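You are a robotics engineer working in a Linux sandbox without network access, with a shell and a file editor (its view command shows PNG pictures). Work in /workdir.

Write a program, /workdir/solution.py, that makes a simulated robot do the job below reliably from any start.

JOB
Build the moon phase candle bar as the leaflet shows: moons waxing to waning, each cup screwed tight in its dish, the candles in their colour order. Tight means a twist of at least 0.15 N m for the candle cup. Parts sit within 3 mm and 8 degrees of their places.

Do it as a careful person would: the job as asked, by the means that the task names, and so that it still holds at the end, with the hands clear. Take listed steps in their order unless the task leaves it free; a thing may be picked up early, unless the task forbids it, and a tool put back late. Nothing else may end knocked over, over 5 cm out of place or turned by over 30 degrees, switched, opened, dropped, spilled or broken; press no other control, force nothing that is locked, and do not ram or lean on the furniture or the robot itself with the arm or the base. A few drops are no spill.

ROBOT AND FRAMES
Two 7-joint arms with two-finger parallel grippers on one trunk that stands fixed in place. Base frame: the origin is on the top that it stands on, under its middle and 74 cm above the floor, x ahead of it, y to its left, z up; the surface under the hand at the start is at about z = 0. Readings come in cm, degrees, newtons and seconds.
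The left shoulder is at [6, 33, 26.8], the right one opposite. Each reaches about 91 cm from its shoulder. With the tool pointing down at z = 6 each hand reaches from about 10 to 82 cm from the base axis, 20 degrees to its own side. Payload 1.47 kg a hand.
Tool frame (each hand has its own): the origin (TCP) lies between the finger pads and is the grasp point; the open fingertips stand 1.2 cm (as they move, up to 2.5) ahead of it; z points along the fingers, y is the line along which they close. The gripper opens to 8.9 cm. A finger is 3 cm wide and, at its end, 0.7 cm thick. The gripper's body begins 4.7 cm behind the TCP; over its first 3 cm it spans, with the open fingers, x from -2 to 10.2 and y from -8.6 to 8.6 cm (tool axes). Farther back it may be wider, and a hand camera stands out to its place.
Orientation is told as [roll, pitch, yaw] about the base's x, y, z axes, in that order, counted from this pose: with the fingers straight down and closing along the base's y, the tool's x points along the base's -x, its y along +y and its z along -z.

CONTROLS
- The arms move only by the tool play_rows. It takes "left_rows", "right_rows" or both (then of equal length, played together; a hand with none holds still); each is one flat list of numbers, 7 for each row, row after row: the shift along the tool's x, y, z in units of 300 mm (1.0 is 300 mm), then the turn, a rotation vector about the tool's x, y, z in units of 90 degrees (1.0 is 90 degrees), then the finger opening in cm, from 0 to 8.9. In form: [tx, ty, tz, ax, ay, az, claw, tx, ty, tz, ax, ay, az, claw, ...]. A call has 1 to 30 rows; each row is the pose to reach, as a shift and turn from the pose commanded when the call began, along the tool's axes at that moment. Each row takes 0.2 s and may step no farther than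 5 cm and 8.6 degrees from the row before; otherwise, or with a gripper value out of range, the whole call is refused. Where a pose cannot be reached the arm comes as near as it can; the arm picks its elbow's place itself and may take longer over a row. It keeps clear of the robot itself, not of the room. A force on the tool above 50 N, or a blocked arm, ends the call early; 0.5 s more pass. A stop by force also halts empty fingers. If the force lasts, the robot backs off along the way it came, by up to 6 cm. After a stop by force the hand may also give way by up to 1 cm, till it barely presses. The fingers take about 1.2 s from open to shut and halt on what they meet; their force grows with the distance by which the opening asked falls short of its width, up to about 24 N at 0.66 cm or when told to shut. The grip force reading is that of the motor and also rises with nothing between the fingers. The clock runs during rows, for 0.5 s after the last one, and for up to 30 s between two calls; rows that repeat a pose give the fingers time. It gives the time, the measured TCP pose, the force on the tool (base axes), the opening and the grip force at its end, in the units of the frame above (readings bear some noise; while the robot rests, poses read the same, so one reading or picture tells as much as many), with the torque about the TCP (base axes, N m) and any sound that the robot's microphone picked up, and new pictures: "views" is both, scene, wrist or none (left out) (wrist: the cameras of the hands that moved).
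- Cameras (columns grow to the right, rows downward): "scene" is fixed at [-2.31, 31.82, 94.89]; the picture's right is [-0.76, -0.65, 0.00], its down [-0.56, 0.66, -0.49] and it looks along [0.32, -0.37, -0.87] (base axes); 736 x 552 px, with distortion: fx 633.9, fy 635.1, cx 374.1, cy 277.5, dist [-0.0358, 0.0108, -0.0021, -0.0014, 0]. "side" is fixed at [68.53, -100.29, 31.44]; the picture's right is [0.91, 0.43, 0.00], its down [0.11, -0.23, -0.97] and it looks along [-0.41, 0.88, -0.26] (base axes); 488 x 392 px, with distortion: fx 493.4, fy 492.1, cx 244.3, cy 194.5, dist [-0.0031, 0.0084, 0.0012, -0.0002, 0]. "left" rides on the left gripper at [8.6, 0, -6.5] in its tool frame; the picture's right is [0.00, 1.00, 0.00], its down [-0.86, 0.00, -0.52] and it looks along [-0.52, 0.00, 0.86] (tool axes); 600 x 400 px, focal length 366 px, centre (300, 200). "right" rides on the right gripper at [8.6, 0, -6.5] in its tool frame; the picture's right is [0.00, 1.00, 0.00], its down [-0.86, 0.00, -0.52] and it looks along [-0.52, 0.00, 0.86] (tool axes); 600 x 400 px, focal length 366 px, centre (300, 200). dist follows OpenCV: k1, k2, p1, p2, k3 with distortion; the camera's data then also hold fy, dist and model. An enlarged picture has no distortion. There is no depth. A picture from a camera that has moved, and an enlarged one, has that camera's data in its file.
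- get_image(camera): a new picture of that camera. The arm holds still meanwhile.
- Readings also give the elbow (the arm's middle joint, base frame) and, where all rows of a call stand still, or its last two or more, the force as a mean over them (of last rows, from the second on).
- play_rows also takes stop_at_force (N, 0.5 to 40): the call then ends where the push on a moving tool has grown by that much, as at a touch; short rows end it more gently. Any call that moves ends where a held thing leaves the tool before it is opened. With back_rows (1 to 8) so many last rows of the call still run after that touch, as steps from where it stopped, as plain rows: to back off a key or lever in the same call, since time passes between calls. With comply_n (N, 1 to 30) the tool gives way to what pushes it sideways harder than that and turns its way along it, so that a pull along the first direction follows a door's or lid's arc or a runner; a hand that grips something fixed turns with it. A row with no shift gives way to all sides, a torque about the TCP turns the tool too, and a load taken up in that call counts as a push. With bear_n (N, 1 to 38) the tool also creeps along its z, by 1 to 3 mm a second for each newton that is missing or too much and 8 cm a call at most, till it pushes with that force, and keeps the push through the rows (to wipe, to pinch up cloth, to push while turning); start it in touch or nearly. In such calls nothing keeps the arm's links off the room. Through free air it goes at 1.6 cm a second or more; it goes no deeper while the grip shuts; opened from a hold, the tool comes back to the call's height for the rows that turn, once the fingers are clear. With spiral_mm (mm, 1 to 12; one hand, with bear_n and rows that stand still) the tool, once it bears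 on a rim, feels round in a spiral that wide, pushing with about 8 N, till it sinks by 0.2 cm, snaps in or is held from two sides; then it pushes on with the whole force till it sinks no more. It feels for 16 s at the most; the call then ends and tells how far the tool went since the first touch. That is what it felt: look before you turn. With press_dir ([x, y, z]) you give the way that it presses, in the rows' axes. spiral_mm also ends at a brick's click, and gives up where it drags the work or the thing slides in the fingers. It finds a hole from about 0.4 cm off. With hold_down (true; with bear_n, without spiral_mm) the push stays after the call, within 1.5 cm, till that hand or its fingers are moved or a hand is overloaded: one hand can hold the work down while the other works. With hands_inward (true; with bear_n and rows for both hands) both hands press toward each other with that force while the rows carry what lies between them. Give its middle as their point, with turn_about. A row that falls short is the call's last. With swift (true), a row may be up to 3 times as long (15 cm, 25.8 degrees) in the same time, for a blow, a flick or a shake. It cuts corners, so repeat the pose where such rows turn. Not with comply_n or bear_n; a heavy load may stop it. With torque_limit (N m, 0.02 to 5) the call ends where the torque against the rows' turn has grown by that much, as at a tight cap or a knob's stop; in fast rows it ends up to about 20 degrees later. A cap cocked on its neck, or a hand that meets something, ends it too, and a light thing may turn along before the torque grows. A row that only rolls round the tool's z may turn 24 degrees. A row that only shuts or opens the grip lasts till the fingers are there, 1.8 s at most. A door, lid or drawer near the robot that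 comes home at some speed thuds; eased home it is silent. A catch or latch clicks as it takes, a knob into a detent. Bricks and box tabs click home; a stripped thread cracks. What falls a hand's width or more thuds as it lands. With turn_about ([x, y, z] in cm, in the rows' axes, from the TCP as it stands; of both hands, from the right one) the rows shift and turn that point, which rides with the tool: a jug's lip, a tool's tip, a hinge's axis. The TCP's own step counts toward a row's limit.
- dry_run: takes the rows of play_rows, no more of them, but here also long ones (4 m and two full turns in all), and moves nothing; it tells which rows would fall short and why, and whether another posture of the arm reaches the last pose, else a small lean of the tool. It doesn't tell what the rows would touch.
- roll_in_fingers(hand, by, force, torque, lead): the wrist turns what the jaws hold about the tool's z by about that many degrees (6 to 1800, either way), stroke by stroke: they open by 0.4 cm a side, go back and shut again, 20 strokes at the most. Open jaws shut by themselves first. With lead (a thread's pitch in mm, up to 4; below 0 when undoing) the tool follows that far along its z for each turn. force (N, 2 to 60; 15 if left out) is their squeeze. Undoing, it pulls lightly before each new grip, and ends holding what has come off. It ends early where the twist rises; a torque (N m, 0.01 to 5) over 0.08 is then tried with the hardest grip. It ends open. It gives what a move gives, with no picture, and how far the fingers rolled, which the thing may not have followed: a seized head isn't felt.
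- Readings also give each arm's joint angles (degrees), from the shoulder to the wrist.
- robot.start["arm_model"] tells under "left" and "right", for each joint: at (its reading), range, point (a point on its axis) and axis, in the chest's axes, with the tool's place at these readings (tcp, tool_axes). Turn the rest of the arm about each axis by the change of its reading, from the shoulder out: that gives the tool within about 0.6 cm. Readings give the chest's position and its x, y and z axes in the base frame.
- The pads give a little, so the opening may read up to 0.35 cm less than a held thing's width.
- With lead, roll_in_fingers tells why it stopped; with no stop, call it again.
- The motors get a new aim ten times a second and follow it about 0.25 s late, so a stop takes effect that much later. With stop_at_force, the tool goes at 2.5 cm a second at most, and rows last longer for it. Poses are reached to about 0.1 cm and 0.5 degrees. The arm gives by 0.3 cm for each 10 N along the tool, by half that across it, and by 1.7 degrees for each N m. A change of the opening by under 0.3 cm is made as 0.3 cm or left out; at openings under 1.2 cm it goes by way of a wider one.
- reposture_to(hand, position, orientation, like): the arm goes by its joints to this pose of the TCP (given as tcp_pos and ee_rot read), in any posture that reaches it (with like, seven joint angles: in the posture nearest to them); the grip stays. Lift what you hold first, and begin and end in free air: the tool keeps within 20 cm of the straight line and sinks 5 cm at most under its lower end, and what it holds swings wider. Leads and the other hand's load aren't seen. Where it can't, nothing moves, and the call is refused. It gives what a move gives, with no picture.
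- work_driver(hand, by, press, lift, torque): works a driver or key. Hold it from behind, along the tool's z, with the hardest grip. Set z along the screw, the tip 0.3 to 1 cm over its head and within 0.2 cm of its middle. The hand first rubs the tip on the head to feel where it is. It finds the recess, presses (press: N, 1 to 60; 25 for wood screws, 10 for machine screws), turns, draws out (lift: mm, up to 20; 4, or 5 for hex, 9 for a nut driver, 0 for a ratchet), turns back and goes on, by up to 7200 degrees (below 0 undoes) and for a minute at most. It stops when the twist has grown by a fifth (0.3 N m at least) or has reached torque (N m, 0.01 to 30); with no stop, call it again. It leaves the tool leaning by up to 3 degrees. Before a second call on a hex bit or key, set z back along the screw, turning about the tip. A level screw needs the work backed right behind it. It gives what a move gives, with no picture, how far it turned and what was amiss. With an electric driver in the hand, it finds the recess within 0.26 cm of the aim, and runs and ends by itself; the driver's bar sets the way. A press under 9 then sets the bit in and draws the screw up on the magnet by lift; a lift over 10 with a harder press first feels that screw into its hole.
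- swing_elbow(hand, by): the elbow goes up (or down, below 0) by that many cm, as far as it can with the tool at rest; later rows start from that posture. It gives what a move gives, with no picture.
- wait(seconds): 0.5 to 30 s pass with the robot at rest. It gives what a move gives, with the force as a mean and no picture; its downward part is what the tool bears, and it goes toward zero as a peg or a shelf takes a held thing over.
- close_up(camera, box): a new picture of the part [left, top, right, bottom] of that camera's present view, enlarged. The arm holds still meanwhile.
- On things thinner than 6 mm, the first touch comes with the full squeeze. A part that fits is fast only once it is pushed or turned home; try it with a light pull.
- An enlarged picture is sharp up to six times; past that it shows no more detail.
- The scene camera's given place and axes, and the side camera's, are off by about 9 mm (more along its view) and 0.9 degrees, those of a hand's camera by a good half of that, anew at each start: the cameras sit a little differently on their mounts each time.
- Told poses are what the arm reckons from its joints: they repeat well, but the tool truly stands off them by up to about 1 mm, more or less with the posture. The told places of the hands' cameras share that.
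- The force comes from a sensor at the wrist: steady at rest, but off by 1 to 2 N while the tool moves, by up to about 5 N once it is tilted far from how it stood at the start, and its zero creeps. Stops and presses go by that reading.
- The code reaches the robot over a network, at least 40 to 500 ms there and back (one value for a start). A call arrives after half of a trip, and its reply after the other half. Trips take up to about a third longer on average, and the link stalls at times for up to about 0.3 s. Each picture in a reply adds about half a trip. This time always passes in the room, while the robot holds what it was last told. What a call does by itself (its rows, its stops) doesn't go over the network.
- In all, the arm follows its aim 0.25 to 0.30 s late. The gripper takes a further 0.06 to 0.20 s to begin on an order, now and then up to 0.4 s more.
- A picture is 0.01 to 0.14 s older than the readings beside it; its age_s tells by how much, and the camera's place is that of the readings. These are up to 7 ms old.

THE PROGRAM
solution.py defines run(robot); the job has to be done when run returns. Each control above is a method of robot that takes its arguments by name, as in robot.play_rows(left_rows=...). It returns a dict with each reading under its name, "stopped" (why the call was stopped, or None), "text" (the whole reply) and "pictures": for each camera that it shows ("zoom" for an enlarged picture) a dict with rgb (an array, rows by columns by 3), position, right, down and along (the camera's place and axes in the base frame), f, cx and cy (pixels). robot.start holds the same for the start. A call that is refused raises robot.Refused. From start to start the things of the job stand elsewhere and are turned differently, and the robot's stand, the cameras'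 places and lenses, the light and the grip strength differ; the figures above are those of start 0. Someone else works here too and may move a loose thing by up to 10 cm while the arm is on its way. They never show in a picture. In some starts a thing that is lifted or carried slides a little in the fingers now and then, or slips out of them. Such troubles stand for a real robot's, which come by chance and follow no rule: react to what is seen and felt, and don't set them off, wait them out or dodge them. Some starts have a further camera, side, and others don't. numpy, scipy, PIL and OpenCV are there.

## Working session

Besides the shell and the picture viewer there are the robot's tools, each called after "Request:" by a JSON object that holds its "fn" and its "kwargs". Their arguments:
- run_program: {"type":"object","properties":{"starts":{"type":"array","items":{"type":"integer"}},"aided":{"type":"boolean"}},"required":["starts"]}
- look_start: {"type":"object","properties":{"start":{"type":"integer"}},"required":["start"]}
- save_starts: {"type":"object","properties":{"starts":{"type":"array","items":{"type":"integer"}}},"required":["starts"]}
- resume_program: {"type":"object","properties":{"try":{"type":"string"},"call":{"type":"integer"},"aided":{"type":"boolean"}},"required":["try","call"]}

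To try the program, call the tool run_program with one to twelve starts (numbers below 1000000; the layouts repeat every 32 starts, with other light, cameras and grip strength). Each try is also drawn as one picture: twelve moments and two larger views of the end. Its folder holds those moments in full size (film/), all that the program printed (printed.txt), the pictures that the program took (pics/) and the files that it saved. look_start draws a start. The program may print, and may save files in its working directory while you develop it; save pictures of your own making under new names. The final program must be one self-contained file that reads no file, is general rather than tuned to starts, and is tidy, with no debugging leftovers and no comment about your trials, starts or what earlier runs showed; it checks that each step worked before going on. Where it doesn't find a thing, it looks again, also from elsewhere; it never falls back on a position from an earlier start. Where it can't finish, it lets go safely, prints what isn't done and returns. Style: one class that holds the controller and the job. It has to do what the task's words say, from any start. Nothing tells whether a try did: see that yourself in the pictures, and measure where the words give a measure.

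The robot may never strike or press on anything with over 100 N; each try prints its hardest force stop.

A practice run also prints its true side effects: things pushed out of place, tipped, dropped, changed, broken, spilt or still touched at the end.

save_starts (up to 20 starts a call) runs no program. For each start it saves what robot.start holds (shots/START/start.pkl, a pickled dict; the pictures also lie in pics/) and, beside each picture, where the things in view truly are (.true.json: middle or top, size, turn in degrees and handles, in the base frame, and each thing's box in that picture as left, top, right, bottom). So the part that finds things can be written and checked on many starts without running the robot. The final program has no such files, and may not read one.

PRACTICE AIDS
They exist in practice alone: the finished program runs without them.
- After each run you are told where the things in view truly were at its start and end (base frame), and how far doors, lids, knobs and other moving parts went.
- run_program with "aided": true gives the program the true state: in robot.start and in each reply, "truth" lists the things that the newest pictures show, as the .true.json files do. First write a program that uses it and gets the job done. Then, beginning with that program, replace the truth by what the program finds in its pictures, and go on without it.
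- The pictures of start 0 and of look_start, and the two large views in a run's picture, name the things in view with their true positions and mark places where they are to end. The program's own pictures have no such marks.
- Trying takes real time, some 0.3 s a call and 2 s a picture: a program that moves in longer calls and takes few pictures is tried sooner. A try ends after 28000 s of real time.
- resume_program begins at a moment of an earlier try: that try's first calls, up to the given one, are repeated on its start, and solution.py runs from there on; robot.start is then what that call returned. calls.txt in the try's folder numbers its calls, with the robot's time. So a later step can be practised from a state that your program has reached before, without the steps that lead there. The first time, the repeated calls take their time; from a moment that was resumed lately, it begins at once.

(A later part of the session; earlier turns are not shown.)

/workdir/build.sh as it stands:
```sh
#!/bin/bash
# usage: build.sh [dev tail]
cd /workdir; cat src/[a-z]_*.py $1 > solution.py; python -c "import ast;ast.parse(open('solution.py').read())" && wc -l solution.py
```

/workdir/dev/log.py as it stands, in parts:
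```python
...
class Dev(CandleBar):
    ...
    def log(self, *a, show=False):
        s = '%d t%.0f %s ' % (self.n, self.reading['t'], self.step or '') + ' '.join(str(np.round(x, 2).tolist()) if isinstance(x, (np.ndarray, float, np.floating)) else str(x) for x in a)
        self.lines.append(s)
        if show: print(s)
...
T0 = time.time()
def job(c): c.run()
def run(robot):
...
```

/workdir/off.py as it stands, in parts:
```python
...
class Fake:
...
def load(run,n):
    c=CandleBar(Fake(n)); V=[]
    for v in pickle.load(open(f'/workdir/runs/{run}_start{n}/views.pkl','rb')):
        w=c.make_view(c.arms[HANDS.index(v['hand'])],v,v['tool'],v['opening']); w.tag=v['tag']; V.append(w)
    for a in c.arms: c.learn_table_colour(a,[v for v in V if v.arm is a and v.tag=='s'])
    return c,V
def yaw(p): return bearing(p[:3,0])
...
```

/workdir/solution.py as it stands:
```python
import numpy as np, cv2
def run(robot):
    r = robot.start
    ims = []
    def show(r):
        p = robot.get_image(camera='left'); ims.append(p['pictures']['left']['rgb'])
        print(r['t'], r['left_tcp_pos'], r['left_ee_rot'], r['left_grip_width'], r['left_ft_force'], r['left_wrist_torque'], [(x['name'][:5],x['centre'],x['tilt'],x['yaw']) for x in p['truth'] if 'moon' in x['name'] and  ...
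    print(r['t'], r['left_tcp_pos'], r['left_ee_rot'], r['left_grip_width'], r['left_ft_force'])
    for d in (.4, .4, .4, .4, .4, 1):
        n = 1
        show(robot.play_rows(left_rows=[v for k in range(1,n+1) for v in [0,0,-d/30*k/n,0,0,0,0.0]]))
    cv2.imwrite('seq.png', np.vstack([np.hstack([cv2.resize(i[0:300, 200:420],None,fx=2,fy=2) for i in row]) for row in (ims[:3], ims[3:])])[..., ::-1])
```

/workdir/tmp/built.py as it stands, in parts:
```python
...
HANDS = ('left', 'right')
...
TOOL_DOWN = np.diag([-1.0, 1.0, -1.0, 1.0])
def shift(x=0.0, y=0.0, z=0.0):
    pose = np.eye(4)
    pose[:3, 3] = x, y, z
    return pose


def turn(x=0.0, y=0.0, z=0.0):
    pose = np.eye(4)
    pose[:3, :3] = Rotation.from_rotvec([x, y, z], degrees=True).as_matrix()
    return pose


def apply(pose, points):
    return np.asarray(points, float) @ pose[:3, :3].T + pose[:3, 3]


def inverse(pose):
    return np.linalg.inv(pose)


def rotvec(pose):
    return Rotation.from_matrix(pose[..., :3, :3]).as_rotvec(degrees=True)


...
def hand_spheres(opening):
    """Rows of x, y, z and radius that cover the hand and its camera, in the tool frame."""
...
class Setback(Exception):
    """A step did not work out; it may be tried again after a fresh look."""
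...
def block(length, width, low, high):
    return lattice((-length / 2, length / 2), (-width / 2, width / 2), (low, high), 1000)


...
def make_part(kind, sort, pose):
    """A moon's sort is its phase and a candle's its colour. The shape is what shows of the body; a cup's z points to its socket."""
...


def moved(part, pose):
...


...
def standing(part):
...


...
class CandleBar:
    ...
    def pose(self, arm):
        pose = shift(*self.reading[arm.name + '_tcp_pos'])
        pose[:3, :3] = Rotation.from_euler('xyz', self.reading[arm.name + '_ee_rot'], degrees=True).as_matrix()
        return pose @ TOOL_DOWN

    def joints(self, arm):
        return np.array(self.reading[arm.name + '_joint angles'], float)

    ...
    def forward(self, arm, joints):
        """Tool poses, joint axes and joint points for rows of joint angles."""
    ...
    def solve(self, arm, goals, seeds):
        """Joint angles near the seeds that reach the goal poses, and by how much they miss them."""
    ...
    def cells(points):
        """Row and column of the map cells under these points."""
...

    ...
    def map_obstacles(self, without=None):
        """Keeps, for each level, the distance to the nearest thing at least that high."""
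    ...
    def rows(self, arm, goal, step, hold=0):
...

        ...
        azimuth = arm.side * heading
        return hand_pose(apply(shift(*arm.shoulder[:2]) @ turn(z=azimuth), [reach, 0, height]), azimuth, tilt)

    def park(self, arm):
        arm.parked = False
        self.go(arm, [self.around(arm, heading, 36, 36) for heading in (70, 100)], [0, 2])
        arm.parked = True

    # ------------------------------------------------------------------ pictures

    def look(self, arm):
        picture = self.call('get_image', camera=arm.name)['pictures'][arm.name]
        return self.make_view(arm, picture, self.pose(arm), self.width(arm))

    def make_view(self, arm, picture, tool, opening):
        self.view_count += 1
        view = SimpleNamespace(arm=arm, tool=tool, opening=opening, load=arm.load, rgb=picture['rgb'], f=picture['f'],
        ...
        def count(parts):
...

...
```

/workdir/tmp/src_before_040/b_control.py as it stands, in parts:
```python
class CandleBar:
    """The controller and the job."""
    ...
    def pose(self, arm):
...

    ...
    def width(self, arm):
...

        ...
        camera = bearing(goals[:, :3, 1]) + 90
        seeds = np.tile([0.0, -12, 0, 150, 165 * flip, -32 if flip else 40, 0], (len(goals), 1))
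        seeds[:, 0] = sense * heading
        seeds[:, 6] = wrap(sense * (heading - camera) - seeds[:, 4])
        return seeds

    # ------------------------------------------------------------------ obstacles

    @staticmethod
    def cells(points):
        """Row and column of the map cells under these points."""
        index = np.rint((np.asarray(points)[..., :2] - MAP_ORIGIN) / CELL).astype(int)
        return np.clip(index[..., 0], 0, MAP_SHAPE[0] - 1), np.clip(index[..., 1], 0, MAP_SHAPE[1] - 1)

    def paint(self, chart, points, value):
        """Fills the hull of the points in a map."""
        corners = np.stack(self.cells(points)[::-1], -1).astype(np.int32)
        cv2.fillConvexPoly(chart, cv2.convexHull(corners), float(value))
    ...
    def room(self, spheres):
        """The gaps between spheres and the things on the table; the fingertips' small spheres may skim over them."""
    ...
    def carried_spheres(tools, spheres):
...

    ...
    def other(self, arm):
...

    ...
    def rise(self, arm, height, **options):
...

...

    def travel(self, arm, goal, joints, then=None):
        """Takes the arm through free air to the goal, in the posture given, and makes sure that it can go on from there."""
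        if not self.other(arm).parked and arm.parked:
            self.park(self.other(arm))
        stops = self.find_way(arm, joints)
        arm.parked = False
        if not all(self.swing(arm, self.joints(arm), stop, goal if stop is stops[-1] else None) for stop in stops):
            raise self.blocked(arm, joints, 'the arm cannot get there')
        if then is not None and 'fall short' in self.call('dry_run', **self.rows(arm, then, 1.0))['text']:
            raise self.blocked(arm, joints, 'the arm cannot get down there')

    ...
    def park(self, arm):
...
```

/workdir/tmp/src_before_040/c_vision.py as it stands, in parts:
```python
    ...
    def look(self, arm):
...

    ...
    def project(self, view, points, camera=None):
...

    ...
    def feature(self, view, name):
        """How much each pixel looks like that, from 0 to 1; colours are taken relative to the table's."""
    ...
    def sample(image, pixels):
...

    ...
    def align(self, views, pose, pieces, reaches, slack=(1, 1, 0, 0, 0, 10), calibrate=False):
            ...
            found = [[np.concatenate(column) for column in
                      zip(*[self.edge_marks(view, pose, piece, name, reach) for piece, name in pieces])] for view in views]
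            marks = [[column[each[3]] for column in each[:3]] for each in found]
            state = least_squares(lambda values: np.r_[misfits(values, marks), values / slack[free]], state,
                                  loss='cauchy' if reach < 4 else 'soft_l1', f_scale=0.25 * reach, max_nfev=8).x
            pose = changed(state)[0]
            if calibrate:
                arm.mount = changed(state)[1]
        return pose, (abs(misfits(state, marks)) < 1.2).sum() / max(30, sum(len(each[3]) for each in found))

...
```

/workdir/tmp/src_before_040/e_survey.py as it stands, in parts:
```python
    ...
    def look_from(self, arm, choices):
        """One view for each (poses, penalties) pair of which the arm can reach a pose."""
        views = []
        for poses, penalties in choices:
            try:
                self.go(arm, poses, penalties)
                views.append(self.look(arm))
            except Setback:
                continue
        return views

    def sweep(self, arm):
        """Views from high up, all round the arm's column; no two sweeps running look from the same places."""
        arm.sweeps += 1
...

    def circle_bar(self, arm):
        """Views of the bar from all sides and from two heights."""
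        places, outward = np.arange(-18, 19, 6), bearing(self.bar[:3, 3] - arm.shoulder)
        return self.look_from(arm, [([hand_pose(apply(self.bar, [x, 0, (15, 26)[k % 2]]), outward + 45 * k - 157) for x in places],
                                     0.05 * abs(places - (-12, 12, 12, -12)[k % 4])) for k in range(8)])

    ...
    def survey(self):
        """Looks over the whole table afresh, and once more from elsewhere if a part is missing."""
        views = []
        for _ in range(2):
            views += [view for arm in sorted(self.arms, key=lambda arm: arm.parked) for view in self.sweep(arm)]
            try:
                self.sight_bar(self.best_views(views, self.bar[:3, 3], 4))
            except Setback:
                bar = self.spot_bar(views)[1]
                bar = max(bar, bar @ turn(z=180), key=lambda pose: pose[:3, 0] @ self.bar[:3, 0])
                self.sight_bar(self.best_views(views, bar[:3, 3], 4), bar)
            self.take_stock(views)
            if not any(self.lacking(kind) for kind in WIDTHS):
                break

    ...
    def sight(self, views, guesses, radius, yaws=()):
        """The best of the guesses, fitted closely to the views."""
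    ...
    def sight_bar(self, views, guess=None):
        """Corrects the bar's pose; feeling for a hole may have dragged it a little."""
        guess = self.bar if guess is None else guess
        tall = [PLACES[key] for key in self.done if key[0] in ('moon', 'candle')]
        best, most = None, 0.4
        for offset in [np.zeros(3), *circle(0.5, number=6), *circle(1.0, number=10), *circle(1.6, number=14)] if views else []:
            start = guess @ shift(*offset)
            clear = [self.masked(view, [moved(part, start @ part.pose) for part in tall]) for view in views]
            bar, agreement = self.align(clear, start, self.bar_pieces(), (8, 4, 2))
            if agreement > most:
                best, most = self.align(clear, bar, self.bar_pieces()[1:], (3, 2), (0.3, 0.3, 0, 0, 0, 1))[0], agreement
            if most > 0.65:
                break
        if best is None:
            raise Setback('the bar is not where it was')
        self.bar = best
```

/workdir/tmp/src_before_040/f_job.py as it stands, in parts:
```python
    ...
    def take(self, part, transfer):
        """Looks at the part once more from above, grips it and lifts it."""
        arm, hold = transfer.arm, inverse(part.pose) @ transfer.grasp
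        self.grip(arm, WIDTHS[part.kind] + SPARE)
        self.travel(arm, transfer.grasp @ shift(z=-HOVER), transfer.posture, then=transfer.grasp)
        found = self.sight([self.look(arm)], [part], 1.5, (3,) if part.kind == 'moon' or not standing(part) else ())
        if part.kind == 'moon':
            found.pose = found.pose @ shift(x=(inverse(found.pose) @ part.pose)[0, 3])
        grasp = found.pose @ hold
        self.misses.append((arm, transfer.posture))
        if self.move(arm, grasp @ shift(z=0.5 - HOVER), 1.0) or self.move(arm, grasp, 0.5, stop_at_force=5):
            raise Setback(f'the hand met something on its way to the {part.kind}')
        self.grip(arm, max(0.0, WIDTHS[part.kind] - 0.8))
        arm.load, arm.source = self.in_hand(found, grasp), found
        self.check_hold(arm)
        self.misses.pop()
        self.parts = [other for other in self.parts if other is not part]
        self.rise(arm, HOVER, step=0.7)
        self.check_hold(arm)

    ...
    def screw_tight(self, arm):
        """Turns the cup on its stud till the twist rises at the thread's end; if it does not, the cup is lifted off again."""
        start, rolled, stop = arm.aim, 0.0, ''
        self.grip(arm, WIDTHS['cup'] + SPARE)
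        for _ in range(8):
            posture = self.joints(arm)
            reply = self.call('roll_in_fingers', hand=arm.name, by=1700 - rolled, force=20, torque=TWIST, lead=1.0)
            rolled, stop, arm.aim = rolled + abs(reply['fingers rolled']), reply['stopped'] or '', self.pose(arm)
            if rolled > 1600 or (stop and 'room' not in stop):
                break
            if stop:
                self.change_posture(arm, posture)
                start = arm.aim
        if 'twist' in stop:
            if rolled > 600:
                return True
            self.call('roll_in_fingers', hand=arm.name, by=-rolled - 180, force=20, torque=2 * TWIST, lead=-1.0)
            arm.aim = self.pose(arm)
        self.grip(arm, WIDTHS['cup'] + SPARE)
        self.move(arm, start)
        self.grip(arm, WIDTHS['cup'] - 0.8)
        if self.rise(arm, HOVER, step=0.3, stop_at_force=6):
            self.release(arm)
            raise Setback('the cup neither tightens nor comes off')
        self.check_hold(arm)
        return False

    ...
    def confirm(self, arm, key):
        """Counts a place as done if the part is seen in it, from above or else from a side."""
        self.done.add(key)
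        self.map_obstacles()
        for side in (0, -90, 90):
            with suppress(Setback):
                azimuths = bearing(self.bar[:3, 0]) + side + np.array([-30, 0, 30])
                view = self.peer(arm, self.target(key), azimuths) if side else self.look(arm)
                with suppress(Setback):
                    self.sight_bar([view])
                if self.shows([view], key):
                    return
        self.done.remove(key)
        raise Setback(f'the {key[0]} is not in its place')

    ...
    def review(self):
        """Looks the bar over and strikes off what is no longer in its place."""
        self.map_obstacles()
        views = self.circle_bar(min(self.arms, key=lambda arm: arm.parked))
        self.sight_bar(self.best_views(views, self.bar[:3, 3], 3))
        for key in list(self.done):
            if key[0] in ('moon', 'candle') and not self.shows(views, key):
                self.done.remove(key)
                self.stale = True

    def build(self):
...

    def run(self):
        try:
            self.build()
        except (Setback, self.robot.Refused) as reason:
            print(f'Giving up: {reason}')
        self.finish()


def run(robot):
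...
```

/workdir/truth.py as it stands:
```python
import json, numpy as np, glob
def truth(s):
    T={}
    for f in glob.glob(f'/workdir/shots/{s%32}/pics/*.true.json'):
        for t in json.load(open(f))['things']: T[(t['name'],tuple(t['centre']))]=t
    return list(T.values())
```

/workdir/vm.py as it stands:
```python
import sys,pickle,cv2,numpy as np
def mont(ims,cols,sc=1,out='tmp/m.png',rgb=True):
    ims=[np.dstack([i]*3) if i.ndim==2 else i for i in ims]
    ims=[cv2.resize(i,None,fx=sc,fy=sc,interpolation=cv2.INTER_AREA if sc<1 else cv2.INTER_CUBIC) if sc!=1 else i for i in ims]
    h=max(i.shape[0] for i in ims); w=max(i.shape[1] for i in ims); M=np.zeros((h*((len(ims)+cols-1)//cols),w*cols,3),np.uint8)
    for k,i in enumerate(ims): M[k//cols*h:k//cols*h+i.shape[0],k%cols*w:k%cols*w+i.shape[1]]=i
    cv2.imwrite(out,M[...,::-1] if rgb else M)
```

```bash
cd /workdir; python - <<'EOF'
import re
def sub(f, a, b):
    s = open(f).read(); assert s.count(a) == 1, (f, a, s.count(a)); open(f, 'w').write(s.replace(a, b))

sub('src/b_control.py', '''    def travel(self, arm, goal, joints, then=None):
        """Takes the arm through free air to the goal, in the posture given, and makes sure that it can go on from there."""
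        if not self.other(arm).parked and arm.parked:
            self.park(self.other(arm))
''', '''    def emerge(self, arm):
        """Raises a hand that stands where the map, to be safe, has something."""
        points = hand_spheres(self.width(arm)) * [1, 1, 1, 0]
        for _ in range(4):
            if self.room(self.carried_spheres(arm.aim[None], points)).min() <= 0:
                self.rise(arm, 4)

    def travel(self, arm, goal, joints, then=None):
        """Takes the arm through free air to the goal, in the posture given, and makes sure that it can go on from there."""
        if not self.other(arm).parked and arm.parked:
            self.park(self.other(arm))
        self.emerge(arm)
''')

sub('src/e_survey.py', '''            except Setback:
                continue
        return views
''', '''            except Setback:
                continue
        if not views:
            raise Setback(f'the {arm.name} arm cannot get up to look')
        return views
''')

sub('src/e_survey.py', '''    def circle_bar(self, arm):
        """Views of the bar from all sides and from two heights."""
''', '''    def circle_bar(self, arm=None):
        """Views of the bar from all sides and from two heights; by the arm at work if none is given."""
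        arm = arm or min(self.arms, key=lambda arm: arm.parked)
''')
sub('src/e_survey.py', '''            views += [view for arm in sorted(self.arms, key=lambda arm: arm.parked) for view in self.sweep(arm)]
''', '''            for arm in sorted(self.arms, key=lambda arm: arm.parked):
                views += self.sweep(arm)
            views += self.circle_bar()
''')
sub('src/f_job.py', "self.circle_bar(min(self.arms, key=lambda arm: arm.parked))", "self.circle_bar()")

sub('src/e_survey.py', '''            if agreement > most:
''', '''            if agreement > most and abs(rotvec(inverse(guess) @ bar)[2]) < 6:
''')
sub('src/c_vision.py', "/ max(30, sum(", "/ max(50, sum(")

sub('src/e_survey.py', '''    @staticmethod
    def cup_guesses(spot):''', '''    def square_with_rack(self, view, pose):
        """A moon's pose turned so that the rack's edges run along it. Taken askew, it would jam and lift the rack."""
        grid = np.dstack(np.meshgrid(np.arange(-7, 7, 0.1), np.arange(-3.5, 3.5, 0.04), 0))

        def straightness(candidate):
            pixels = self.project(view, apply(candidate, grid))
            shown = self.sample(view.visible, pixels) > 0.99
            steps = np.diff(self.sample(self.feature(view, 'table'), pixels), axis=0) * (shown[1:] & shown[:-1])
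            return (steps.sum(1) ** 2).sum()

        return max((pose @ turn(z=yaw) for yaw in sorted(np.arange(-10, 10.1, 0.5), key=abs)), key=straightness)

    @staticmethod
    def cup_guesses(spot):''')

sub('src/f_job.py', '''        found = self.sight([self.look(arm)], [part], 1.5, (3,) if part.kind == 'moon' or not standing(part) else ())
''', '''        view = self.look(arm)
        guess = moved(part, self.square_with_rack(view, part.pose)) if part.kind == 'moon' else part
        found = self.sight([view], [guess], 1.5, () if standing(part) else (3,))
''')

sub('src/f_job.py', '''        """Counts a place as done if the part is seen in it, from above or else from a side."""''',
 '''        """Counts a place as done if the part is seen in it, from above or else from a side; a cup was felt to be tight."""''')
sub('src/f_job.py', '''        self.done.remove(key)
        raise Setback(f'the {key[0]} is not in its place')''', '''        if key[0] != 'cup':
            self.done.remove(key)
        raise Setback(f'the {key[0]} is not seen in its place')''')
EOF
cat > tmp/a.py <<'EOF'
exec(open('/workdir/off.py').read())
cases=pickle.load(open('/workdir/tmp/yw.pkl','rb'))
c=CandleBar(Fake(0)); E=[]
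for i,k in enumerate(cases):
    v=k['view']; v.number=i
    part=make_part('moon',k['found'][1],k['part'][2])
    g=moved(part,c.square_with_rack(v,part.pose))
    f=c.sight([v],[g],1.5,())
    t=k['truth']; n=np.array([-np.sin(np.radians(t['yaw'])),np.cos(np.radians(t['yaw']))])
    E.append([(yaw(f.pose)-t['yaw']+90)%180-90,(f.pose[:2,3]-t['centre'][:2])@n,(k['found'][2][:2,3]-t['centre'][:2])@n,f.score])
E=np.array(E); print(E.std(0),abs(E).max(0),np.sort(E[:,3])[:5])
EOF
python tmp/a.py
```

```text
[0.36 0.06 0.07 0.  ] [0.5  0.16 0.23 0.  ] [0. 0. 0. 0. 0.]
```

```bash
cd /workdir; cat > tmp/kin.py <<'EOF'
exec(open('/workdir/off.py').read())
from multiprocessing import Pool
class Kin:
    class Refused(Exception): pass
    def __init__(s,n): s.start=pickle.load(open(f'/workdir/shots/{n}/start.pkl','rb')); s.r=dict(s.start); s.rises=0; s.moves=0
    def put(s,arm,pose,q):
        s.r=dict(s.r,stopped=None); s.r[arm.name+'_tcp_pos']=pose[:3,3]; s.r[arm.name+'_ee_rot']=Rotation.from_matrix((pose@TOOL_DOWN)[:3,:3]).as_euler('xyz',degrees=True); s.r[arm.name+'_joint angles']=q; return s.r
    def reposture_to(s,hand,position,orientation,like):
        arm=s.c.arms[HANDS.index(hand)]; s.moves+=1; return s.put(arm,s.c.forward(arm,np.array([like]))[0][0] if 0 else shift(*position)@np.block([[Rotation.from_euler('xyz',orientation,degrees=True).as_matrix(),np.zeros((3,1))],[np.array([[0,0,0,1]])]])@TOOL_DOWN,np.array(like))
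    def play_rows(s,**k):
        (name,rows),=k.items(); arm=s.c.arms[HANDS.index(name[:-5])]; r=np.array(rows[-7:]); g=arm.aim@shift(*r[:3]*30)@turn(*r[3:6]*90); s.rises+=1
        return s.put(arm,g,s.c.solve(arm,g[None],s.c.joints(arm)[None])[0][0])
    def get_image(s,camera): return dict(s.r,pictures=s.start['pictures'])
def f(n):
    r=Kin(n); c=r.c=CandleBar(r); t=time.process_time()
    c.clutter[:]=15; c.clutter[c.cells([52,0])[0]:]=30; c.map_obstacles()
    try:
        c.park(c.arms[1]); V=[len(c.sweep(a)) for a in c.arms*2]
    except Setback as e: V=e
    return n,V,r.rises,r.moves,len(c.misses),round(time.process_time()-t,1)
ns=sorted(int(d.split('/')[-1]) for d in glob.glob('/workdir/shots/*'))
with Pool(2) as p:
    for x in p.imap(f,ns): print(x,end='; ')
EOF
OMP_NUM_THREADS=1 OPENBLAS_NUM_THREADS=1 python tmp/kin.py
```

```text
(0, [6, 6, 6, 6], 0, 31, 0, 1.1); (1, [6, 6, 6, 6], 2, 32, 0, 1.0); (2, [6, 6, 6, 6], 0, 34, 0, 1.1); (3, [6, 6, 6, 6], 2, 31, 0, 1.1); (4, [6, 6, 6, 6], 0, 32, 0, 1.0); (5, [6, 6, 6, 6], 0, 31, 0, 1.0); (6, [6, 6, 6, 6], 0, 30, 0, 1.0); (7, [6, 6, 6, 6], 0, 32, 0, 1.1); (8, [6, 6, 6, 6], 0, 33, 0, 1.5); (9, [6, 6, 6, 6], 0, 33, 0, 1.4); (10, [6, 6, 6, 6], 0, 30, 0, 1.0); (11, [6, 6, 6, 6], 0, 32, 0, 1.0); (12, [6, 6, 6, 6], 0, 30, 0, 1.0); (13, [6, 6, 6, 6], 0, 30, 0, 1.0); (14, [6, 6, 6, 6], 0, 31, 0, 1.0); (15, [6, 6, 6, 6], 0, 33, 0, 1.1); (16, [6, 6, 6, 6], 0, 33, 0, 1.1); (17, [6, 6, 6, 6], 0, 33, 0, 1.1); (18, [6, 6, 6, 6], 1, 33, 0, 1.1); (19, [6, 6, 6, 6], 0, 30, 0, 1.0); (20, [6, 6, 6, 6], 0, 31, 0, 1.1); (21, [6, 6, 6, 6], 0, 31, 0, 1.1); (78, [6, 6, 6, 6], 2, 34, 0, 1.1); (96, [6, 6, 6, 6], 0, 32, 0, 1.1); (97, [6, 6, 6, 6], 0, 34, 0, 1.5); (98, [6, 6, 6, 6], 0, 33, 0, 1.5); (99, [6, 6, 6, 6], 0, 32, 0, 1.0); (100,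 [6, 6, 6, 6], 0, 34, 0, 1.5); (101, [6, 6, 6, 6], 0, 31, 0, 1.0); (102, [6, 6, 6, 6], 0, 31, 0, 1.0); (103, [6, 6, 6, 6], 0, 33, 0, 1.1); (104, [6, 6, 6, 6], 2, 31, 0, 1.0); (105, [6, 6, 6, 6], 0, 32, 0, 1.1); (106, [6, 6, 6, 6], 0, 30, 0, 1.1); (107, [6, 6, 6, 6], 0, 33, 0, 1.0); (108, [6, 6, 6, 6], 0, 30, 0, 1.0); (109, [6, 6, 6, 6], 0, 30, 0, 1.0); (110, [6, 6, 6, 6], 0, 32, 0, 1.1); (111, [6, 6, 6, 6], 0, 33, 0, 1.1); (112, [6, 6, 6, 6], 0, 33, 0, 1.1); (113, [6, 6, 6, 6], 0, 31, 0, 1.1); (114, [6, 6, 6, 6], 0, 34, 0, 1.1); 
```

```bash
cd /workdir; python - <<'EOF'
import re,glob,collections
T=[]
for f in glob.glob('runs/03[26]_start*/log.txt'):
    d=collections.defaultdict(float)
    for l in open(f):
        m=re.search(r' (cup\d) \[.fingers rolled: ([-\d.]+)',l)
        if m: d[m[1]]+=float(m[2])
    T+=d.values()
print(len(T),sorted(T)[:8],sorted(T)[-8:])
def sub(f, a, b):
    s = open(f).read(); assert s.count(a) == 1, (f, a, s.count(a)); open(f, 'w').write(s.replace(a, b))
sub('src/f_job.py','if rolled > 600:','if rolled > 900:')
sub('src/f_job.py','''    def run(self):
        try:
            self.build()
        except (Setback, self.robot.Refused) as reason:''','''    def run(self):
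        """Whatever ends the job, the hands let go safely."""
        try:
            self.build()
        except Exception as reason:''')
EOF
sed -i 's/^def job(c): c.run()/def job(c):\n    try: c.build()\n    except Exception: print(traceback.format_exc()[-500:])\n    c.finish()/' dev/log.py; ./build.sh; awk '{ if (length($0)>130) n++ } END {print n}' solution.py; awk '{print length($0)}' solution.py | sort -n | tail -3; python -m pyflakes solution.py 2>&1 | head; ./build.sh dev/log.py
```

```text
75 [1063.0, 1064.0, 1070.0, 1071.0, 1072.0, 1073.0, 1073.0, 1073.0] [1125.0, 1126.0, 1126.0, 1133.0, 1138.0, 1138.0, 1142.0, 1191.0]
1477 solution.py
9
139
143
143
python3.13: No module named pyflakes
1581 solution.py
```

Request:
{"fn": "run_program", "kwargs": {"starts": [78,99,83,84,85,64,65,66,68,69], "aided": true}}

```text
start 78: the program ran to its end; ended at 2706 s after 1353 calls; force stops 0; side effects: none; picture: runs/041_start78/film.png
truly, at the start (base frame, cm): candle bar middle [24.6, -9.8, 1.7], turned -89.0 degrees; crescent moon middle [38.5, 11.6, 4.1], turned -90.0 degrees; half moon middle [41.7, -41.4, 4.1], turned 76.0 degrees; gibbous moon middle [38.5, 22.8, 4.1], turned -90.0 degrees; full moon middle [38.5, 17.8, 4.1], turned -90.0 degrees; gibbous moon middle [43.2, -35.7, 4.1], turned -104.0 degrees; half moon middle [38.5, 7.1, 4.1], turned 90.0 degrees; crescent moon middle [44.9, -28.9, 4.1], turned -104.0 degrees; drip dish middle [54.7, 11.6, 0.6], turned 3.0 degrees; drip dish middle [26.3, 28.1, 0.6], turned -84.0 degrees; drip dish middle [7.7, -9.4, 0.6], turned -59.0 degrees; drip dish middle [8.7, -23.2, 0.6], turned 138.0 degrees; chime candle middle [36.1, -11.3, 5.6], turned -94.0 degrees; chime candle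 middle [36.4, -6.1, 5.6], turned -94.0 degrees; chime candle middle [35.7, -16.4, 5.6], turned -94.0 degrees; chime candle middle [36.8, -0.9, 5.6], turned -94.0 degrees
truly, at the end (base frame, cm): candle bar middle [24.7, -9.8, 1.7], turned -90.0 degrees; crescent moon middle [28.2, 7.0, 4.3], turned -90.0 degrees; half moon middle [28.3, -20.9, 4.3], turned 90.0 degrees; gibbous moon middle [28.3, -4.6, 4.3], turned -90.0 degrees; full moon middle [28.3, -9.8, 4.3], turned -90.0 degrees; gibbous moon middle [28.3, -15.1, 4.3], turned 90.0 degrees; half moon middle [28.2, 1.2, 4.3], turned -90.0 degrees; crescent moon middle [28.3, -26.7, 4.3], turned 90.0 degrees; drip dish middle [22.3, -4.8, 2.7], turned -72.0 degrees; drip dish middle [22.2, 5.2, 2.7], turned -148.0 degrees; drip dish middle [22.4, -14.8, 2.8], turned 136.0 degrees; drip dish middle [22.4, -24.8, 2.7], turned -176.0 degrees; chime candle middle [22.2, 5.2, 8.9], turned -109.0 degrees; chime candle middle [22.3, -4.8, 8.9], turned -109.0 degrees; chime candle middle [35.7, -16.4, 5.6], turned -94.0 degrees; chime candle middle [22.3, -24.9, 8.9], turned -57.0 degrees
cup 3: the arm cannot get down there
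cup 3: the arm cannot get down there
cup 3: the arm cannot get down there
cup 3: the arm cannot get down there
cup 3: the arm cannot get down there
cup 3: the arm cannot get down there
cup 3: the arm cannot get down there
cup 3: the arm cannot get down there
Traceback (most recent call last):
  File "solution.py", line 1566, in job
    try: c.build()
         ~~~~~~~^^
  File "solution.py", line 1451, in build
    self.achieve((kind, index))
    ~~~~~~~~~~~~^^^^^^^^^^^^^^^
  File "solution.py", line 1429, in achieve
    self.place(key)
    ~~~~~~~~~~^^^^^
  File "solution.py", line 1555, in place
    if time.time() - T0 > LIMIT: raise RuntimeError('dev limit')
                                 ^^^^^^^^^^^^^^^^^^^^^^^^^^^^^^^
RuntimeError: dev limit

Not done: cup 3, candle 3
done 17 calls 1350 t 2705.7 real 6074 cpu 622 MB 383

start 99: the program ran to its end; ended at 1758 s after 844 calls; force stops 0; side effects: none; picture: runs/041_start99/film.png
truly, at the start (base frame, cm): candle bar middle [15.1, -4.9, 1.7], turned 89.0 degrees; crescent moon middle [28.6, 12.5, 4.1], turned -94.0 degrees; half moon middle [28.5, -41.4, 4.1], turned 90.0 degrees; gibbous moon middle [29.3, 23.7, 4.1], turned -94.0 degrees; full moon middle [29.0, 18.6, 4.1], turned -94.0 degrees; gibbous moon middle [28.5, -35.6, 4.1], turned -90.0 degrees; half moon middle [28.3, 8.0, 4.1], turned 86.0 degrees; crescent moon middle [28.5, -28.6, 4.1], turned -90.0 degrees; drip dish middle [1.5, 12.3, 0.6], turned 121.0 degrees; drip dish middle [10.1, 23.1, 0.6], turned 10.0 degrees; drip dish middle [18.4, -35.9, 0.6], turned 79.0 degrees; drip dish middle [35.8, -50.7, 0.6], turned -79.0 degrees; chime candle middle [28.8, -14.3, 5.6], turned -92.0 degrees; chime candle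 middle [29.0, -9.1, 5.6], turned -92.0 degrees; chime candle middle [28.7, -19.5, 5.6], turned -92.0 degrees; chime candle middle [29.2, -3.9, 5.6], turned -92.0 degrees
truly, at the end (base frame, cm): candle bar middle [15.2, -4.7, 1.7], turned 90.0 degrees; crescent moon middle [11.7, 12.2, 4.3], turned -90.0 degrees; half moon middle [11.6, -15.7, 4.3], turned 90.0 degrees; gibbous moon middle [11.7, 0.6, 4.3], turned -90.0 degrees; full moon middle [11.6, -4.7, 4.3], turned -90.0 degrees; gibbous moon middle [11.6, -9.9, 4.3], turned 90.0 degrees; half moon middle [11.7, 6.4, 4.3], turned -90.0 degrees; crescent moon middle [11.6, -21.5, 4.3], turned 90.0 degrees; drip dish middle [17.7, 0.3, 2.7], turned 91.0 degrees; drip dish middle [17.8, 10.3, 2.7], turned 54.0 degrees; drip dish middle [17.6, -9.7, 2.7], turned -56.0 degrees; drip dish middle [17.6, -19.6, 2.7], turned 178.0 degrees; chime candle middle [17.6, -19.7, 8.9], turned -44.0 degrees; chime candle middle [17.6, -9.7, 8.9], turned -106.0 degrees; chime candle middle [17.7, 0.3, 8.9], turned -47.0 degrees; chime candle middle [17.7, 10.3, 8.9], turned -61.0 degrees
dish 1: the dish is not in the hand
The candle bar is built.
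done 19 calls 822 t 1758.3 real 4316 cpu 173 MB 300

start 83: the program ran to its end; ended at 1666 s after 757 calls; force stops 0; side effects: none; picture: runs/041_start83/film.png
truly, at the start (base frame, cm): candle bar middle [22.7, -24.5, 1.7], turned -89.0 degrees; crescent moon middle [35.4, 3.9, 4.1], turned -83.0 degrees; half moon middle [35.2, -56.2, 4.1], turned 96.0 degrees; gibbous moon middle [34.0, 15.1, 4.1], turned -83.0 degrees; full moon middle [34.6, 10.0, 4.1], turned -83.0 degrees; gibbous moon middle [34.5, -50.4, 4.1], turned -84.0 degrees; half moon middle [35.9, -0.5, 4.1], turned 97.0 degrees; crescent moon middle [33.7, -43.4, 4.1], turned -84.0 degrees; drip dish middle [30.2, 27.3, 0.6], turned 127.0 degrees; drip dish middle [12.1, 10.6, 0.6], turned 9.0 degrees; drip dish middle [19.4, -51.4, 0.6], turned 20.0 degrees; drip dish middle [3.0, -45.3, 0.6], turned -106.0 degrees; chime candle middle [34.6, -21.0, 5.6], turned -86.0 degrees; chime candle middle [34.3, -15.8, 5.6], turned -86.0 degrees; chime candle middle [35.0, -26.2, 5.6], turned -86.0 degrees; chime candle middle [33.9, -10.6, 5.6], turned -86.0 degrees
truly, at the end (base frame, cm): candle bar middle [22.3, -24.3, 1.7], turned -88.0 degrees; crescent moon middle [25.4, -7.3, 4.3], turned -88.0 degrees; half moon middle [26.3, -35.2, 4.3], turned 92.0 degrees; gibbous moon middle [25.7, -18.9, 4.3], turned -88.0 degrees; full moon middle [25.9, -24.2, 4.3], turned -88.0 degrees; gibbous moon middle [26.1, -29.4, 4.3], turned 92.0 degrees; half moon middle [25.6, -13.1, 4.3], turned -88.0 degrees; crescent moon middle [26.5, -41.0, 4.3], turned 92.0 degrees; drip dish middle [19.5, -9.4, 2.7], turned 53.0 degrees; drip dish middle [19.8, -19.4, 2.7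], turned 26.0 degrees; drip dish middle [20.4, -39.4, 2.7], turned 84.0 degrees; drip dish middle [20.1, -29.3, 2.7], turned 87.0 degrees; chime candle middle [19.5, -9.4, 8.9], turned -114.0 degrees; chime candle middle [19.7, -19.4, 8.9], turned 38.0 degrees; chime candle middle [20.0, -29.4, 8.9], turned -90.0 degrees; chime candle middle [20.4, -39.3, 8.9], turned -164.0 degrees
cup 2: the cup is not in the hand
The candle bar is built.
done 19 calls 753 t 1666.0 real 3776 cpu 131 MB 298

start 84: the program ran to its end; ended at 1433 s after 700 calls; force stops 0; side effects: none; picture: runs/041_start84/film.png
truly, at the start (base frame, cm): candle bar middle [27.3, -15.0, 1.7], turned -91.0 degrees; crescent moon middle [37.8, 9.8, 4.1], turned -89.0 degrees; half moon middle [46.2, -45.9, 4.1], turned 82.0 degrees; gibbous moon middle [37.7, 21.0, 4.1], turned -89.0 degrees; full moon middle [37.7, 15.9, 4.1], turned -89.0 degrees; gibbous moon middle [47.1, -40.1, 4.1], turned -98.0 degrees; half moon middle [37.9, 5.3, 4.1], turned 91.0 degrees; crescent moon middle [48.0, -33.2, 4.1], turned -98.0 degrees; drip dish middle [47.2, 5.2, 0.6], turned -125.0 degrees; drip dish middle [11.1, -9.3, 0.6], turned 32.0 degrees; drip dish middle [21.5, -55.7, 0.6], turned 167.0 degrees; drip dish middle [33.3, -46.0, 0.6], turned 22.0 degrees; chime candle middle [41.8, -17.5, 5.6], turned -101.0 degrees; chime candle middle [42.8, -12.4, 5.6], turned -101.0 degrees; chime candle middle [40.9, -22.6, 5.6], turned -101.0 degrees; chime candle middle [43.8, -7.3, 5.6], turned -101.0 degrees
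truly, at the end (base frame, cm): candle bar middle [27.2, -14.7, 1.7], turned -91.0 degrees; crescent moon middle [31.2, 2.0, 4.3], turned -91.0 degrees; half moon middle [30.5, -25.8, 4.3], turned 89.0 degrees; gibbous moon middle [30.9, -9.5, 4.3], turned -92.0 degrees; full moon middle [30.8, -14.8, 4.3], turned -92.0 degrees; gibbous moon middle [30.6, -20.0, 4.3], turned 89.0 degrees; half moon middle [31.0, -3.7, 4.3], turned -92.0 degrees; crescent moon middle [30.4, -31.6, 4.3], turned 88.0 degrees; drip dish middle [25.2, 0.3, 2.7], turned -143.0 degrees; drip dish middle [25.0, -9.7, 2.7], turned 30.0 degrees; drip dish middle [24.5, -29.7, 2.7], turned -135.0 degrees; drip dish middle [24.7, -19.7, 2.7], turned 47.0 degrees; chime candle middle [25.2, 0.3, 8.9], turned -117.0 degrees; chime candle middle [24.9, -9.7, 8.9], turned -131.0 degrees; chime candle middle [24.7, -19.6, 8.9], turned -84.0 degrees; chime candle middle [24.4, -29.7, 8.9], turned -122.0 degrees
The candle bar is built.
done 19 calls 691 t 1432.8 real 3436 cpu 141 MB 291

start 85: the program ran to its end; ended at 2452 s after 1478 calls; force stops 0; side effects: none; picture: runs/041_start85/film.png
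truly, at the start (base frame, cm): candle bar middle [26.7, -15.2, 1.7], turned -91.0 degrees; crescent moon middle [37.9, 7.7, 4.1], turned -92.0 degrees; half moon middle [37.8, -47.3, 4.1], turned 85.0 degrees; gibbous moon middle [38.4, 18.9, 4.1], turned -92.0 degrees; full moon middle [38.2, 13.8, 4.1], turned -92.0 degrees; gibbous moon middle [38.4, -41.4, 4.1], turned -95.0 degrees; half moon middle [37.7, 3.2, 4.1], turned 88.0 degrees; crescent moon middle [39.0, -34.4, 4.1], turned -95.0 degrees; drip dish middle [18.4, 28.4, 0.6], turned -67.0 degrees; drip dish middle [51.5, 5.4, 0.6], turned -143.0 degrees; drip dish middle [19.0, -49.3, 0.6], turned 158.0 degrees; drip dish middle [50.9, -55.8, 0.6], turned 26.0 degrees; chime candle middle [40.5, -17.7, 5.6], turned -112.0 degrees; chime candle middle [42.5, -12.9, 5.6], turned -112.0 degrees; chime candle middle [38.5, -22.5, 5.6], turned -112.0 degrees; chime candle middle [44.4, -8.1, 5.6], turned -112.0 degrees
truly, at the end (base frame, cm): candle bar middle [26.6, -14.9, 1.7], turned -91.0 degrees; crescent moon middle [30.6, 1.8, 4.3], turned -91.0 degrees; half moon middle [29.9, -26.0, 4.3], turned 88.0 degrees; gibbous moon middle [30.3, -9.7, 4.3], turned -91.0 degrees; full moon middle [30.2, -15.0, 4.3], turned -91.0 degrees; gibbous moon middle [30.1, -20.2, 4.3], turned 89.0 degrees; half moon middle [30.5, -3.9, 4.3], turned -91.0 degrees; crescent moon middle [29.8, -31.8, 4.3], turned 89.0 degrees; drip dish middle [24.5, 0.2, 2.7], turned 156.0 degrees; drip dish middle [24.3, -9.9, 2.7], turned -129.0 degrees; drip dish middle [24.2, -19.8, 2.7], turned -143.0 degrees; drip dish middle [23.9, -29.8, 2.7], turned 70.0 degrees; chime candle middle [24.6, 0.1, 8.9], turned -114.0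 degrees; chime candle middle [24.4, -9.9, 8.9], turned -113.0 degrees; chime candle middle [5.2, -14.7, 0.7], turned -32.0 degrees; chime candle middle [23.8, -29.8, 8.9], turned -110.0 degrees
candle 3: the candle is not seen in its place
candle 3: no candle for this place is in sight
candle 3: no candle for this place is in sight
candle 3: no candle for this place is in sight
candle 3: no candle for this place is in sight
candle 3: no candle for this place is in sight
candle 3: no candle for this place is in sight
candle 3: no candle for this place is in sight
candle 3: no candle for this place is in sight
candle 3: no candle for this place is in sight
Not done: candle 3
done 18 calls 1476 t 2452.4 real 5427 cpu 241 MB 470

start 64: the program ran to its end; ended at 1401 s after 689 calls; force stops 0; side effects: none; picture: runs/041_start64/film.png
truly, at the start (base frame, cm): candle bar middle [26.5, -11.5, 1.7], turned -88.0 degrees; crescent moon middle [39.4, 4.6, 4.1], turned -85.0 degrees; half moon middle [38.5, -46.5, 4.1], turned 90.0 degrees; gibbous moon middle [38.5, 15.8, 4.1], turned -85.0 degrees; full moon middle [38.9, 10.7, 4.1], turned -85.0 degrees; gibbous moon middle [38.5, -40.6, 4.1], turned -90.0 degrees; half moon middle [39.8, 0.1, 4.1], turned 95.0 degrees; crescent moon middle [38.5, -33.6, 4.1], turned -90.0 degrees; drip dish middle [38.8, 28.7, 0.6], turned -113.0 degrees; drip dish middle [11.7, -20.6, 0.6], turned -16.0 degrees; drip dish middle [46.4, -43.7, 0.6], turned 52.0 degrees; drip dish middle [32.5, -60.0, 0.6], turned 168.0 degrees; chime candle middle [39.8, -18.8, 5.6], turned -92.0 degrees; chime candle middle [40.0, -13.6, 5.6], turned -92.0 degrees; chime candle middle [39.5, -24.0, 5.6], turned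 -92.0 degrees; chime candle middle [40.2, -8.4, 5.6], turned -92.0 degrees
truly, at the end (base frame, cm): candle bar middle [26.6, -11.4, 1.7], turned -88.0 degrees; crescent moon middle [29.7, 5.5, 4.3], turned -89.0 degrees; half moon middle [30.5, -22.4, 4.3], turned 92.0 degrees; gibbous moon middle [30.0, -6.1, 4.3], turned -89.0 degrees; full moon middle [30.2, -11.3, 4.3], turned -89.0 degrees; gibbous moon middle [30.3, -16.6, 4.3], turned 92.0 degrees; half moon middle [29.8, -0.3, 4.3], turned -89.0 degrees; crescent moon middle [30.7, -28.1, 4.3], turned 92.0 degrees; drip dish middle [23.8, 3.5, 2.7], turned 174.0 degrees; drip dish middle [24.1, -6.5, 2.7], turned 166.0 degrees; drip dish middle [24.3, -16.5, 2.7], turned 69.0 degrees; drip dish middle [24.6, -26.5, 2.7], turned -86.0 degrees; chime candle middle [23.7, 3.5, 8.9], turned -106.0 degrees; chime candle middle [24.0, -6.5, 8.9], turned -106.0 degrees; chime candle middle [24.3, -16.5, 8.9], turned -57.0 degrees; chime candle middle [24.6, -26.5, 8.9], turned 73.0 degrees
The candle bar is built.
done 19 calls 686 t 1401.2 real 3400 cpu 156 MB 308

start 65: the program ran to its end; ended at 2009 s after 845 calls; force stops 0; side effects: none; picture: runs/041_start65/film.png
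truly, at the start (base frame, cm): candle bar middle [27.2, 15.2, 1.7], turned -88.0 degrees; crescent moon middle [39.3, 37.8, 4.1], turned -87.0 degrees; half moon middle [38.9, -17.9, 4.1], turned 83.0 degrees; gibbous moon middle [38.7, 49.0, 4.1], turned -87.0 degrees; full moon middle [38.9, 43.9, 4.1], turned -87.0 degrees; gibbous moon middle [39.7, -12.1, 4.1], turned -97.0 degrees; half moon middle [39.5, 33.3, 4.1], turned 93.0 degrees; crescent moon middle [40.5, -5.1, 4.1], turned -97.0 degrees; drip dish middle [21.6, 65.0, 0.6], turned 67.0 degrees; drip dish middle [28.7, 45.8, 0.6], turned -13.0 degrees; drip dish middle [9.7, 5.0, 0.6], turned -126.0 degrees; drip dish middle [38.8, -29.9, 0.6], turned 42.0 degrees; chime candle middle [43.9, 12.4, 5.6], turned -79.0 degrees; chime candle middle [42.9, 17.5, 5.6], turned -79.0 degrees; chime candle middle [45.0, 7.3, 5.6], turned -79.0 degrees; chime candle middle [41.9, 22.6, 5.6], turned -79.0 degrees
truly, at the end (base frame, cm): candle bar middle [27.6, 15.1, 1.7], turned -89.0 degrees; crescent moon middle [30.9, 32.0, 4.3], turned -89.0 degrees; half moon middle [31.4, 4.1, 4.3], turned 91.0 degrees; gibbous moon middle [31.1, 20.5, 4.3], turned -89.0 degrees; full moon middle [31.2, 15.2, 4.3], turned 91.0 degrees; gibbous moon middle [31.3, 9.9, 4.3], turned 91.0 degrees; half moon middle [31.0, 26.3, 4.3], turned -89.0 degrees; crescent moon middle [31.4, -1.6, 4.3], turned 91.0 degrees; drip dish middle [25.0, 30.1, 2.7], turned 47.0 degrees; drip dish middle [25.2, 20.1, 2.7], turned -117.0 degrees; drip dish middle [25.3, 10.2, 2.7], turned 25.0 degrees; drip dish middle [25.4, 0.1, 2.7], turned -2.0 degrees; chime candle middle [25.0, 30.1, 8.9], turned -138.0 degrees; chime candle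 middle [25.1, 20.1, 8.9], turned -93.0 degrees; chime candle middle [25.3, 10.1, 8.9], turned -64.0 degrees; chime candle middle [25.4, 0.1, 8.9], turned -75.0 degrees
dish 1: the dish is not in the hand
cup 4: the hand met something on its way to the cup
The candle bar is built.
done 19 calls 835 t 2009.2 real 4700 cpu 185 MB 318

start 66: the program ran to its end; ended at 1625 s after 674 calls; force stops 0; side effects: none; picture: runs/041_start66/film.png
truly, at the start (base frame, cm): candle bar middle [15.0, -4.6, 1.7], turned 99.0 degrees; crescent moon middle [40.0, 14.4, 4.1], turned -95.0 degrees; half moon middle [28.9, -32.4, 4.1], turned 93.0 degrees; gibbous moon middle [41.0, 25.5, 4.1], turned -95.0 degrees; full moon middle [40.5, 20.5, 4.1], turned -95.0 degrees; gibbous moon middle [28.6, -26.6, 4.1], turned -87.0 degrees; half moon middle [39.7, 9.9, 4.1], turned 85.0 degrees; crescent moon middle [28.2, -19.6, 4.1], turned -87.0 degrees; drip dish middle [43.2, 37.9, 0.6], turned 178.0 degrees; drip dish middle [29.8, -7.7, 0.6], turned -20.0 degrees; drip dish middle [24.4, -50.0, 0.6], turned 46.0 degrees; drip dish middle [20.3, -35.7, 0.6], turned 169.0 degrees; chime candle middle [40.0, -9.4, 5.6], turned -101.0 degrees; chime candle middle [40.9, -4.3, 5.6], turned -101.0 degrees; chime candle middle [39.0, -14.5, 5.6], turned -101.0 degrees; chime candle middle [41.9, 0.8, 5.6], turned -101.0 degrees
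truly, at the end (base frame, cm): candle bar middle [14.9, -4.5, 1.7], turned 99.0 degrees; crescent moon middle [8.8, 11.6, 4.3], turned -81.0 degrees; half moon middle [13.1, -16.0, 4.3], turned 99.0 degrees; gibbous moon middle [10.6, 0.2, 4.3], turned -81.0 degrees; full moon middle [11.4, -5.0, 4.3], turned -81.0 degrees; gibbous moon middle [12.2, -10.2, 4.3], turned 99.0 degrees; half moon middle [9.7, 5.9, 4.3], turned -81.0 degrees; crescent moon middle [13.9, -21.7, 4.3], turned 99.0 degrees; drip dish middle [15.0, 10.7, 2.7], turned -174.0 degrees; drip dish middle [16.6, 0.8, 2.7], turned -55.0 degrees; drip dish middle [19.6, -19.0, 2.7], turned 54.0 degrees; drip dish middle [18.1, -9.1, 2.7], turned -47.0 degrees; chime candle middle [19.6, -19.0, 8.9], turned 58.0 degrees; chime candle middle [18.1, -9.1, 8.9], turned -93.0 degrees; chime candle middle [16.6, 0.8, 8.9], turned -63.0 degrees; chime candle middle [15.0, 10.7, 8.9], turned -77.0 degrees
The candle bar is built.
done 19 calls 668 t 1624.5 real 3817 cpu 107 MB 304

start 68: the program ran to its end; ended at 1760 s after 767 calls; force stops 0; side effects: none; picture: runs/041_start68/film.png
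truly, at the start (base frame, cm): candle bar middle [26.4, 25.4, 1.7], turned -89.0 degrees; crescent moon middle [36.8, 46.1, 4.1], turned -89.0 degrees; half moon middle [40.9, -8.6, 4.1], turned 95.0 degrees; gibbous moon middle [36.6, 57.3, 4.1], turned -89.0 degrees; full moon middle [36.7, 52.2, 4.1], turned -89.0 degrees; gibbous moon middle [40.4, -2.7, 4.1], turned -85.0 degrees; half moon middle [36.8, 41.6, 4.1], turned 91.0 degrees; crescent moon middle [39.8, 4.3, 4.1], turned -85.0 degrees; drip dish middle [47.0, 68.8, 0.6], turned -111.0 degrees; drip dish middle [11.7, 59.1, 0.6], turned 9.0 degrees; drip dish middle [13.2, 16.9, 0.6], turned -35.0 degrees; drip dish middle [13.7, 2.1, 0.6], turned -179.0 degrees; chime candle middle [41.8, 23.3, 5.6], turned -88.0 degrees; chime candle middle [41.7, 28.5, 5.6], turned -88.0 degrees; chime candle middle [42.0, 18.1, 5.6], turned -88.0 degrees; chime candle middle [41.5, 33.7, 5.6], turned -88.0 degrees
truly, at the end (base frame, cm): candle bar middle [26.4, 25.8, 1.7], turned -89.0 degrees; crescent moon middle [29.7, 42.7, 4.3], turned -89.0 degrees; half moon middle [30.2, 14.8, 4.3], turned 91.0 degrees; gibbous moon middle [29.9, 31.1, 4.3], turned -89.0 degrees; full moon middle [30.0, 25.8, 4.3], turned 91.0 degrees; gibbous moon middle [30.0, 20.6, 4.3], turned 91.0 degrees; half moon middle [29.8, 36.9, 4.3], turned -89.0 degrees; crescent moon middle [30.2, 9.0, 4.3], turned 91.0 degrees; drip dish middle [23.8, 40.8, 2.7], turned -141.0 degrees; drip dish middle [23.9, 30.8, 2.7], turned -65.0 degrees; drip dish middle [24.1, 20.8, 2.7], turned 25.0 degrees; drip dish middle [24.3, 10.7, 2.7], turned 32.0 degrees; chime candle middle [23.8, 40.7, 8.9], turned -162.0 degrees; chime candle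 middle [23.9, 30.7, 8.9], turned -40.0 degrees; chime candle middle [24.1, 20.7, 8.9], turned -102.0 degrees; chime candle middle [24.2, 10.8, 8.9], turned -132.0 degrees
cup 2: the cup is not in the hand
cup 3: the cup is not where it was
The candle bar is built.
done 19 calls 764 t 1759.8 real 4139 cpu 132 MB 301

start 69: the program ran to its end; ended at 1564 s after 684 calls; force stops 0; side effects: none; picture: runs/041_start69/film.png
truly, at the start (base frame, cm): candle bar middle [26.3, -17.4, 1.7], turned -91.0 degrees; crescent moon middle [38.5, 6.2, 4.1], turned -93.0 degrees; half moon middle [41.0, -45.2, 4.1], turned 97.0 degrees; gibbous moon middle [39.1, 17.4, 4.1], turned -93.0 degrees; full moon middle [38.9, 12.4, 4.1], turned -93.0 degrees; gibbous moon middle [40.3, -39.3, 4.1], turned -83.0 degrees; half moon middle [38.3, 1.7, 4.1], turned 87.0 degrees; crescent moon middle [39.4, -32.4, 4.1], turned -83.0 degrees; drip dish middle [10.0, -9.7, 0.6], turned -53.0 degrees; drip dish middle [16.9, 25.6, 0.6], turned 164.0 degrees; drip dish middle [8.3, -22.6, 0.6], turned 94.0 degrees; drip dish middle [16.1, -58.4, 0.6], turned 55.0 degrees; chime candle middle [43.0, -16.9, 5.6], turned -79.0 degrees; chime candle middle [42.1, -11.8, 5.6], turned -79.0 degrees; chime candle middle [44.0, -22.0, 5.6], turned -79.0 degrees; chime candle middle [41.1, -6.7, 5.6], turned -79.0 degrees
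truly, at the end (base frame, cm): candle bar middle [25.3, -17.3, 1.7], turned -93.0 degrees; crescent moon middle [29.7, -0.7, 4.3], turned -93.0 degrees; half moon middle [28.4, -28.5, 4.3], turned 87.0 degrees; gibbous moon middle [29.2, -12.2, 4.3], turned -92.0 degrees; full moon middle [28.9, -17.5, 4.3], turned -93.0 degrees; gibbous moon middle [28.7, -22.7, 4.3], turned 87.0 degrees; half moon middle [29.4, -6.4, 4.3], turned -93.0 degrees; crescent moon middle [28.2, -34.3, 4.3], turned 87.0 degrees; drip dish middle [23.2, -12.3, 2.7], turned 19.0 degrees; drip dish middle [23.6, -2.3, 2.7], turned 42.0 degrees; drip dish middle [22.7, -22.2, 2.7], turned 149.0 degrees; drip dish middle [22.3, -32.2, 2.7], turned 134.0 degrees; chime candle middle [23.6, -2.2, 8.9], turned -111.0 degrees; chime candle middle [23.2, -12.2, 8.9], turned -111.0 degrees; chime candle middle [22.7, -22.2, 8.9], turned 102.0 degrees; chime candle middle [22.2, -32.2, 8.9], turned -112.0 degrees
The candle bar is built.
done 19 calls 670 t 1564.2 real 3591 cpu 79 MB 287
```

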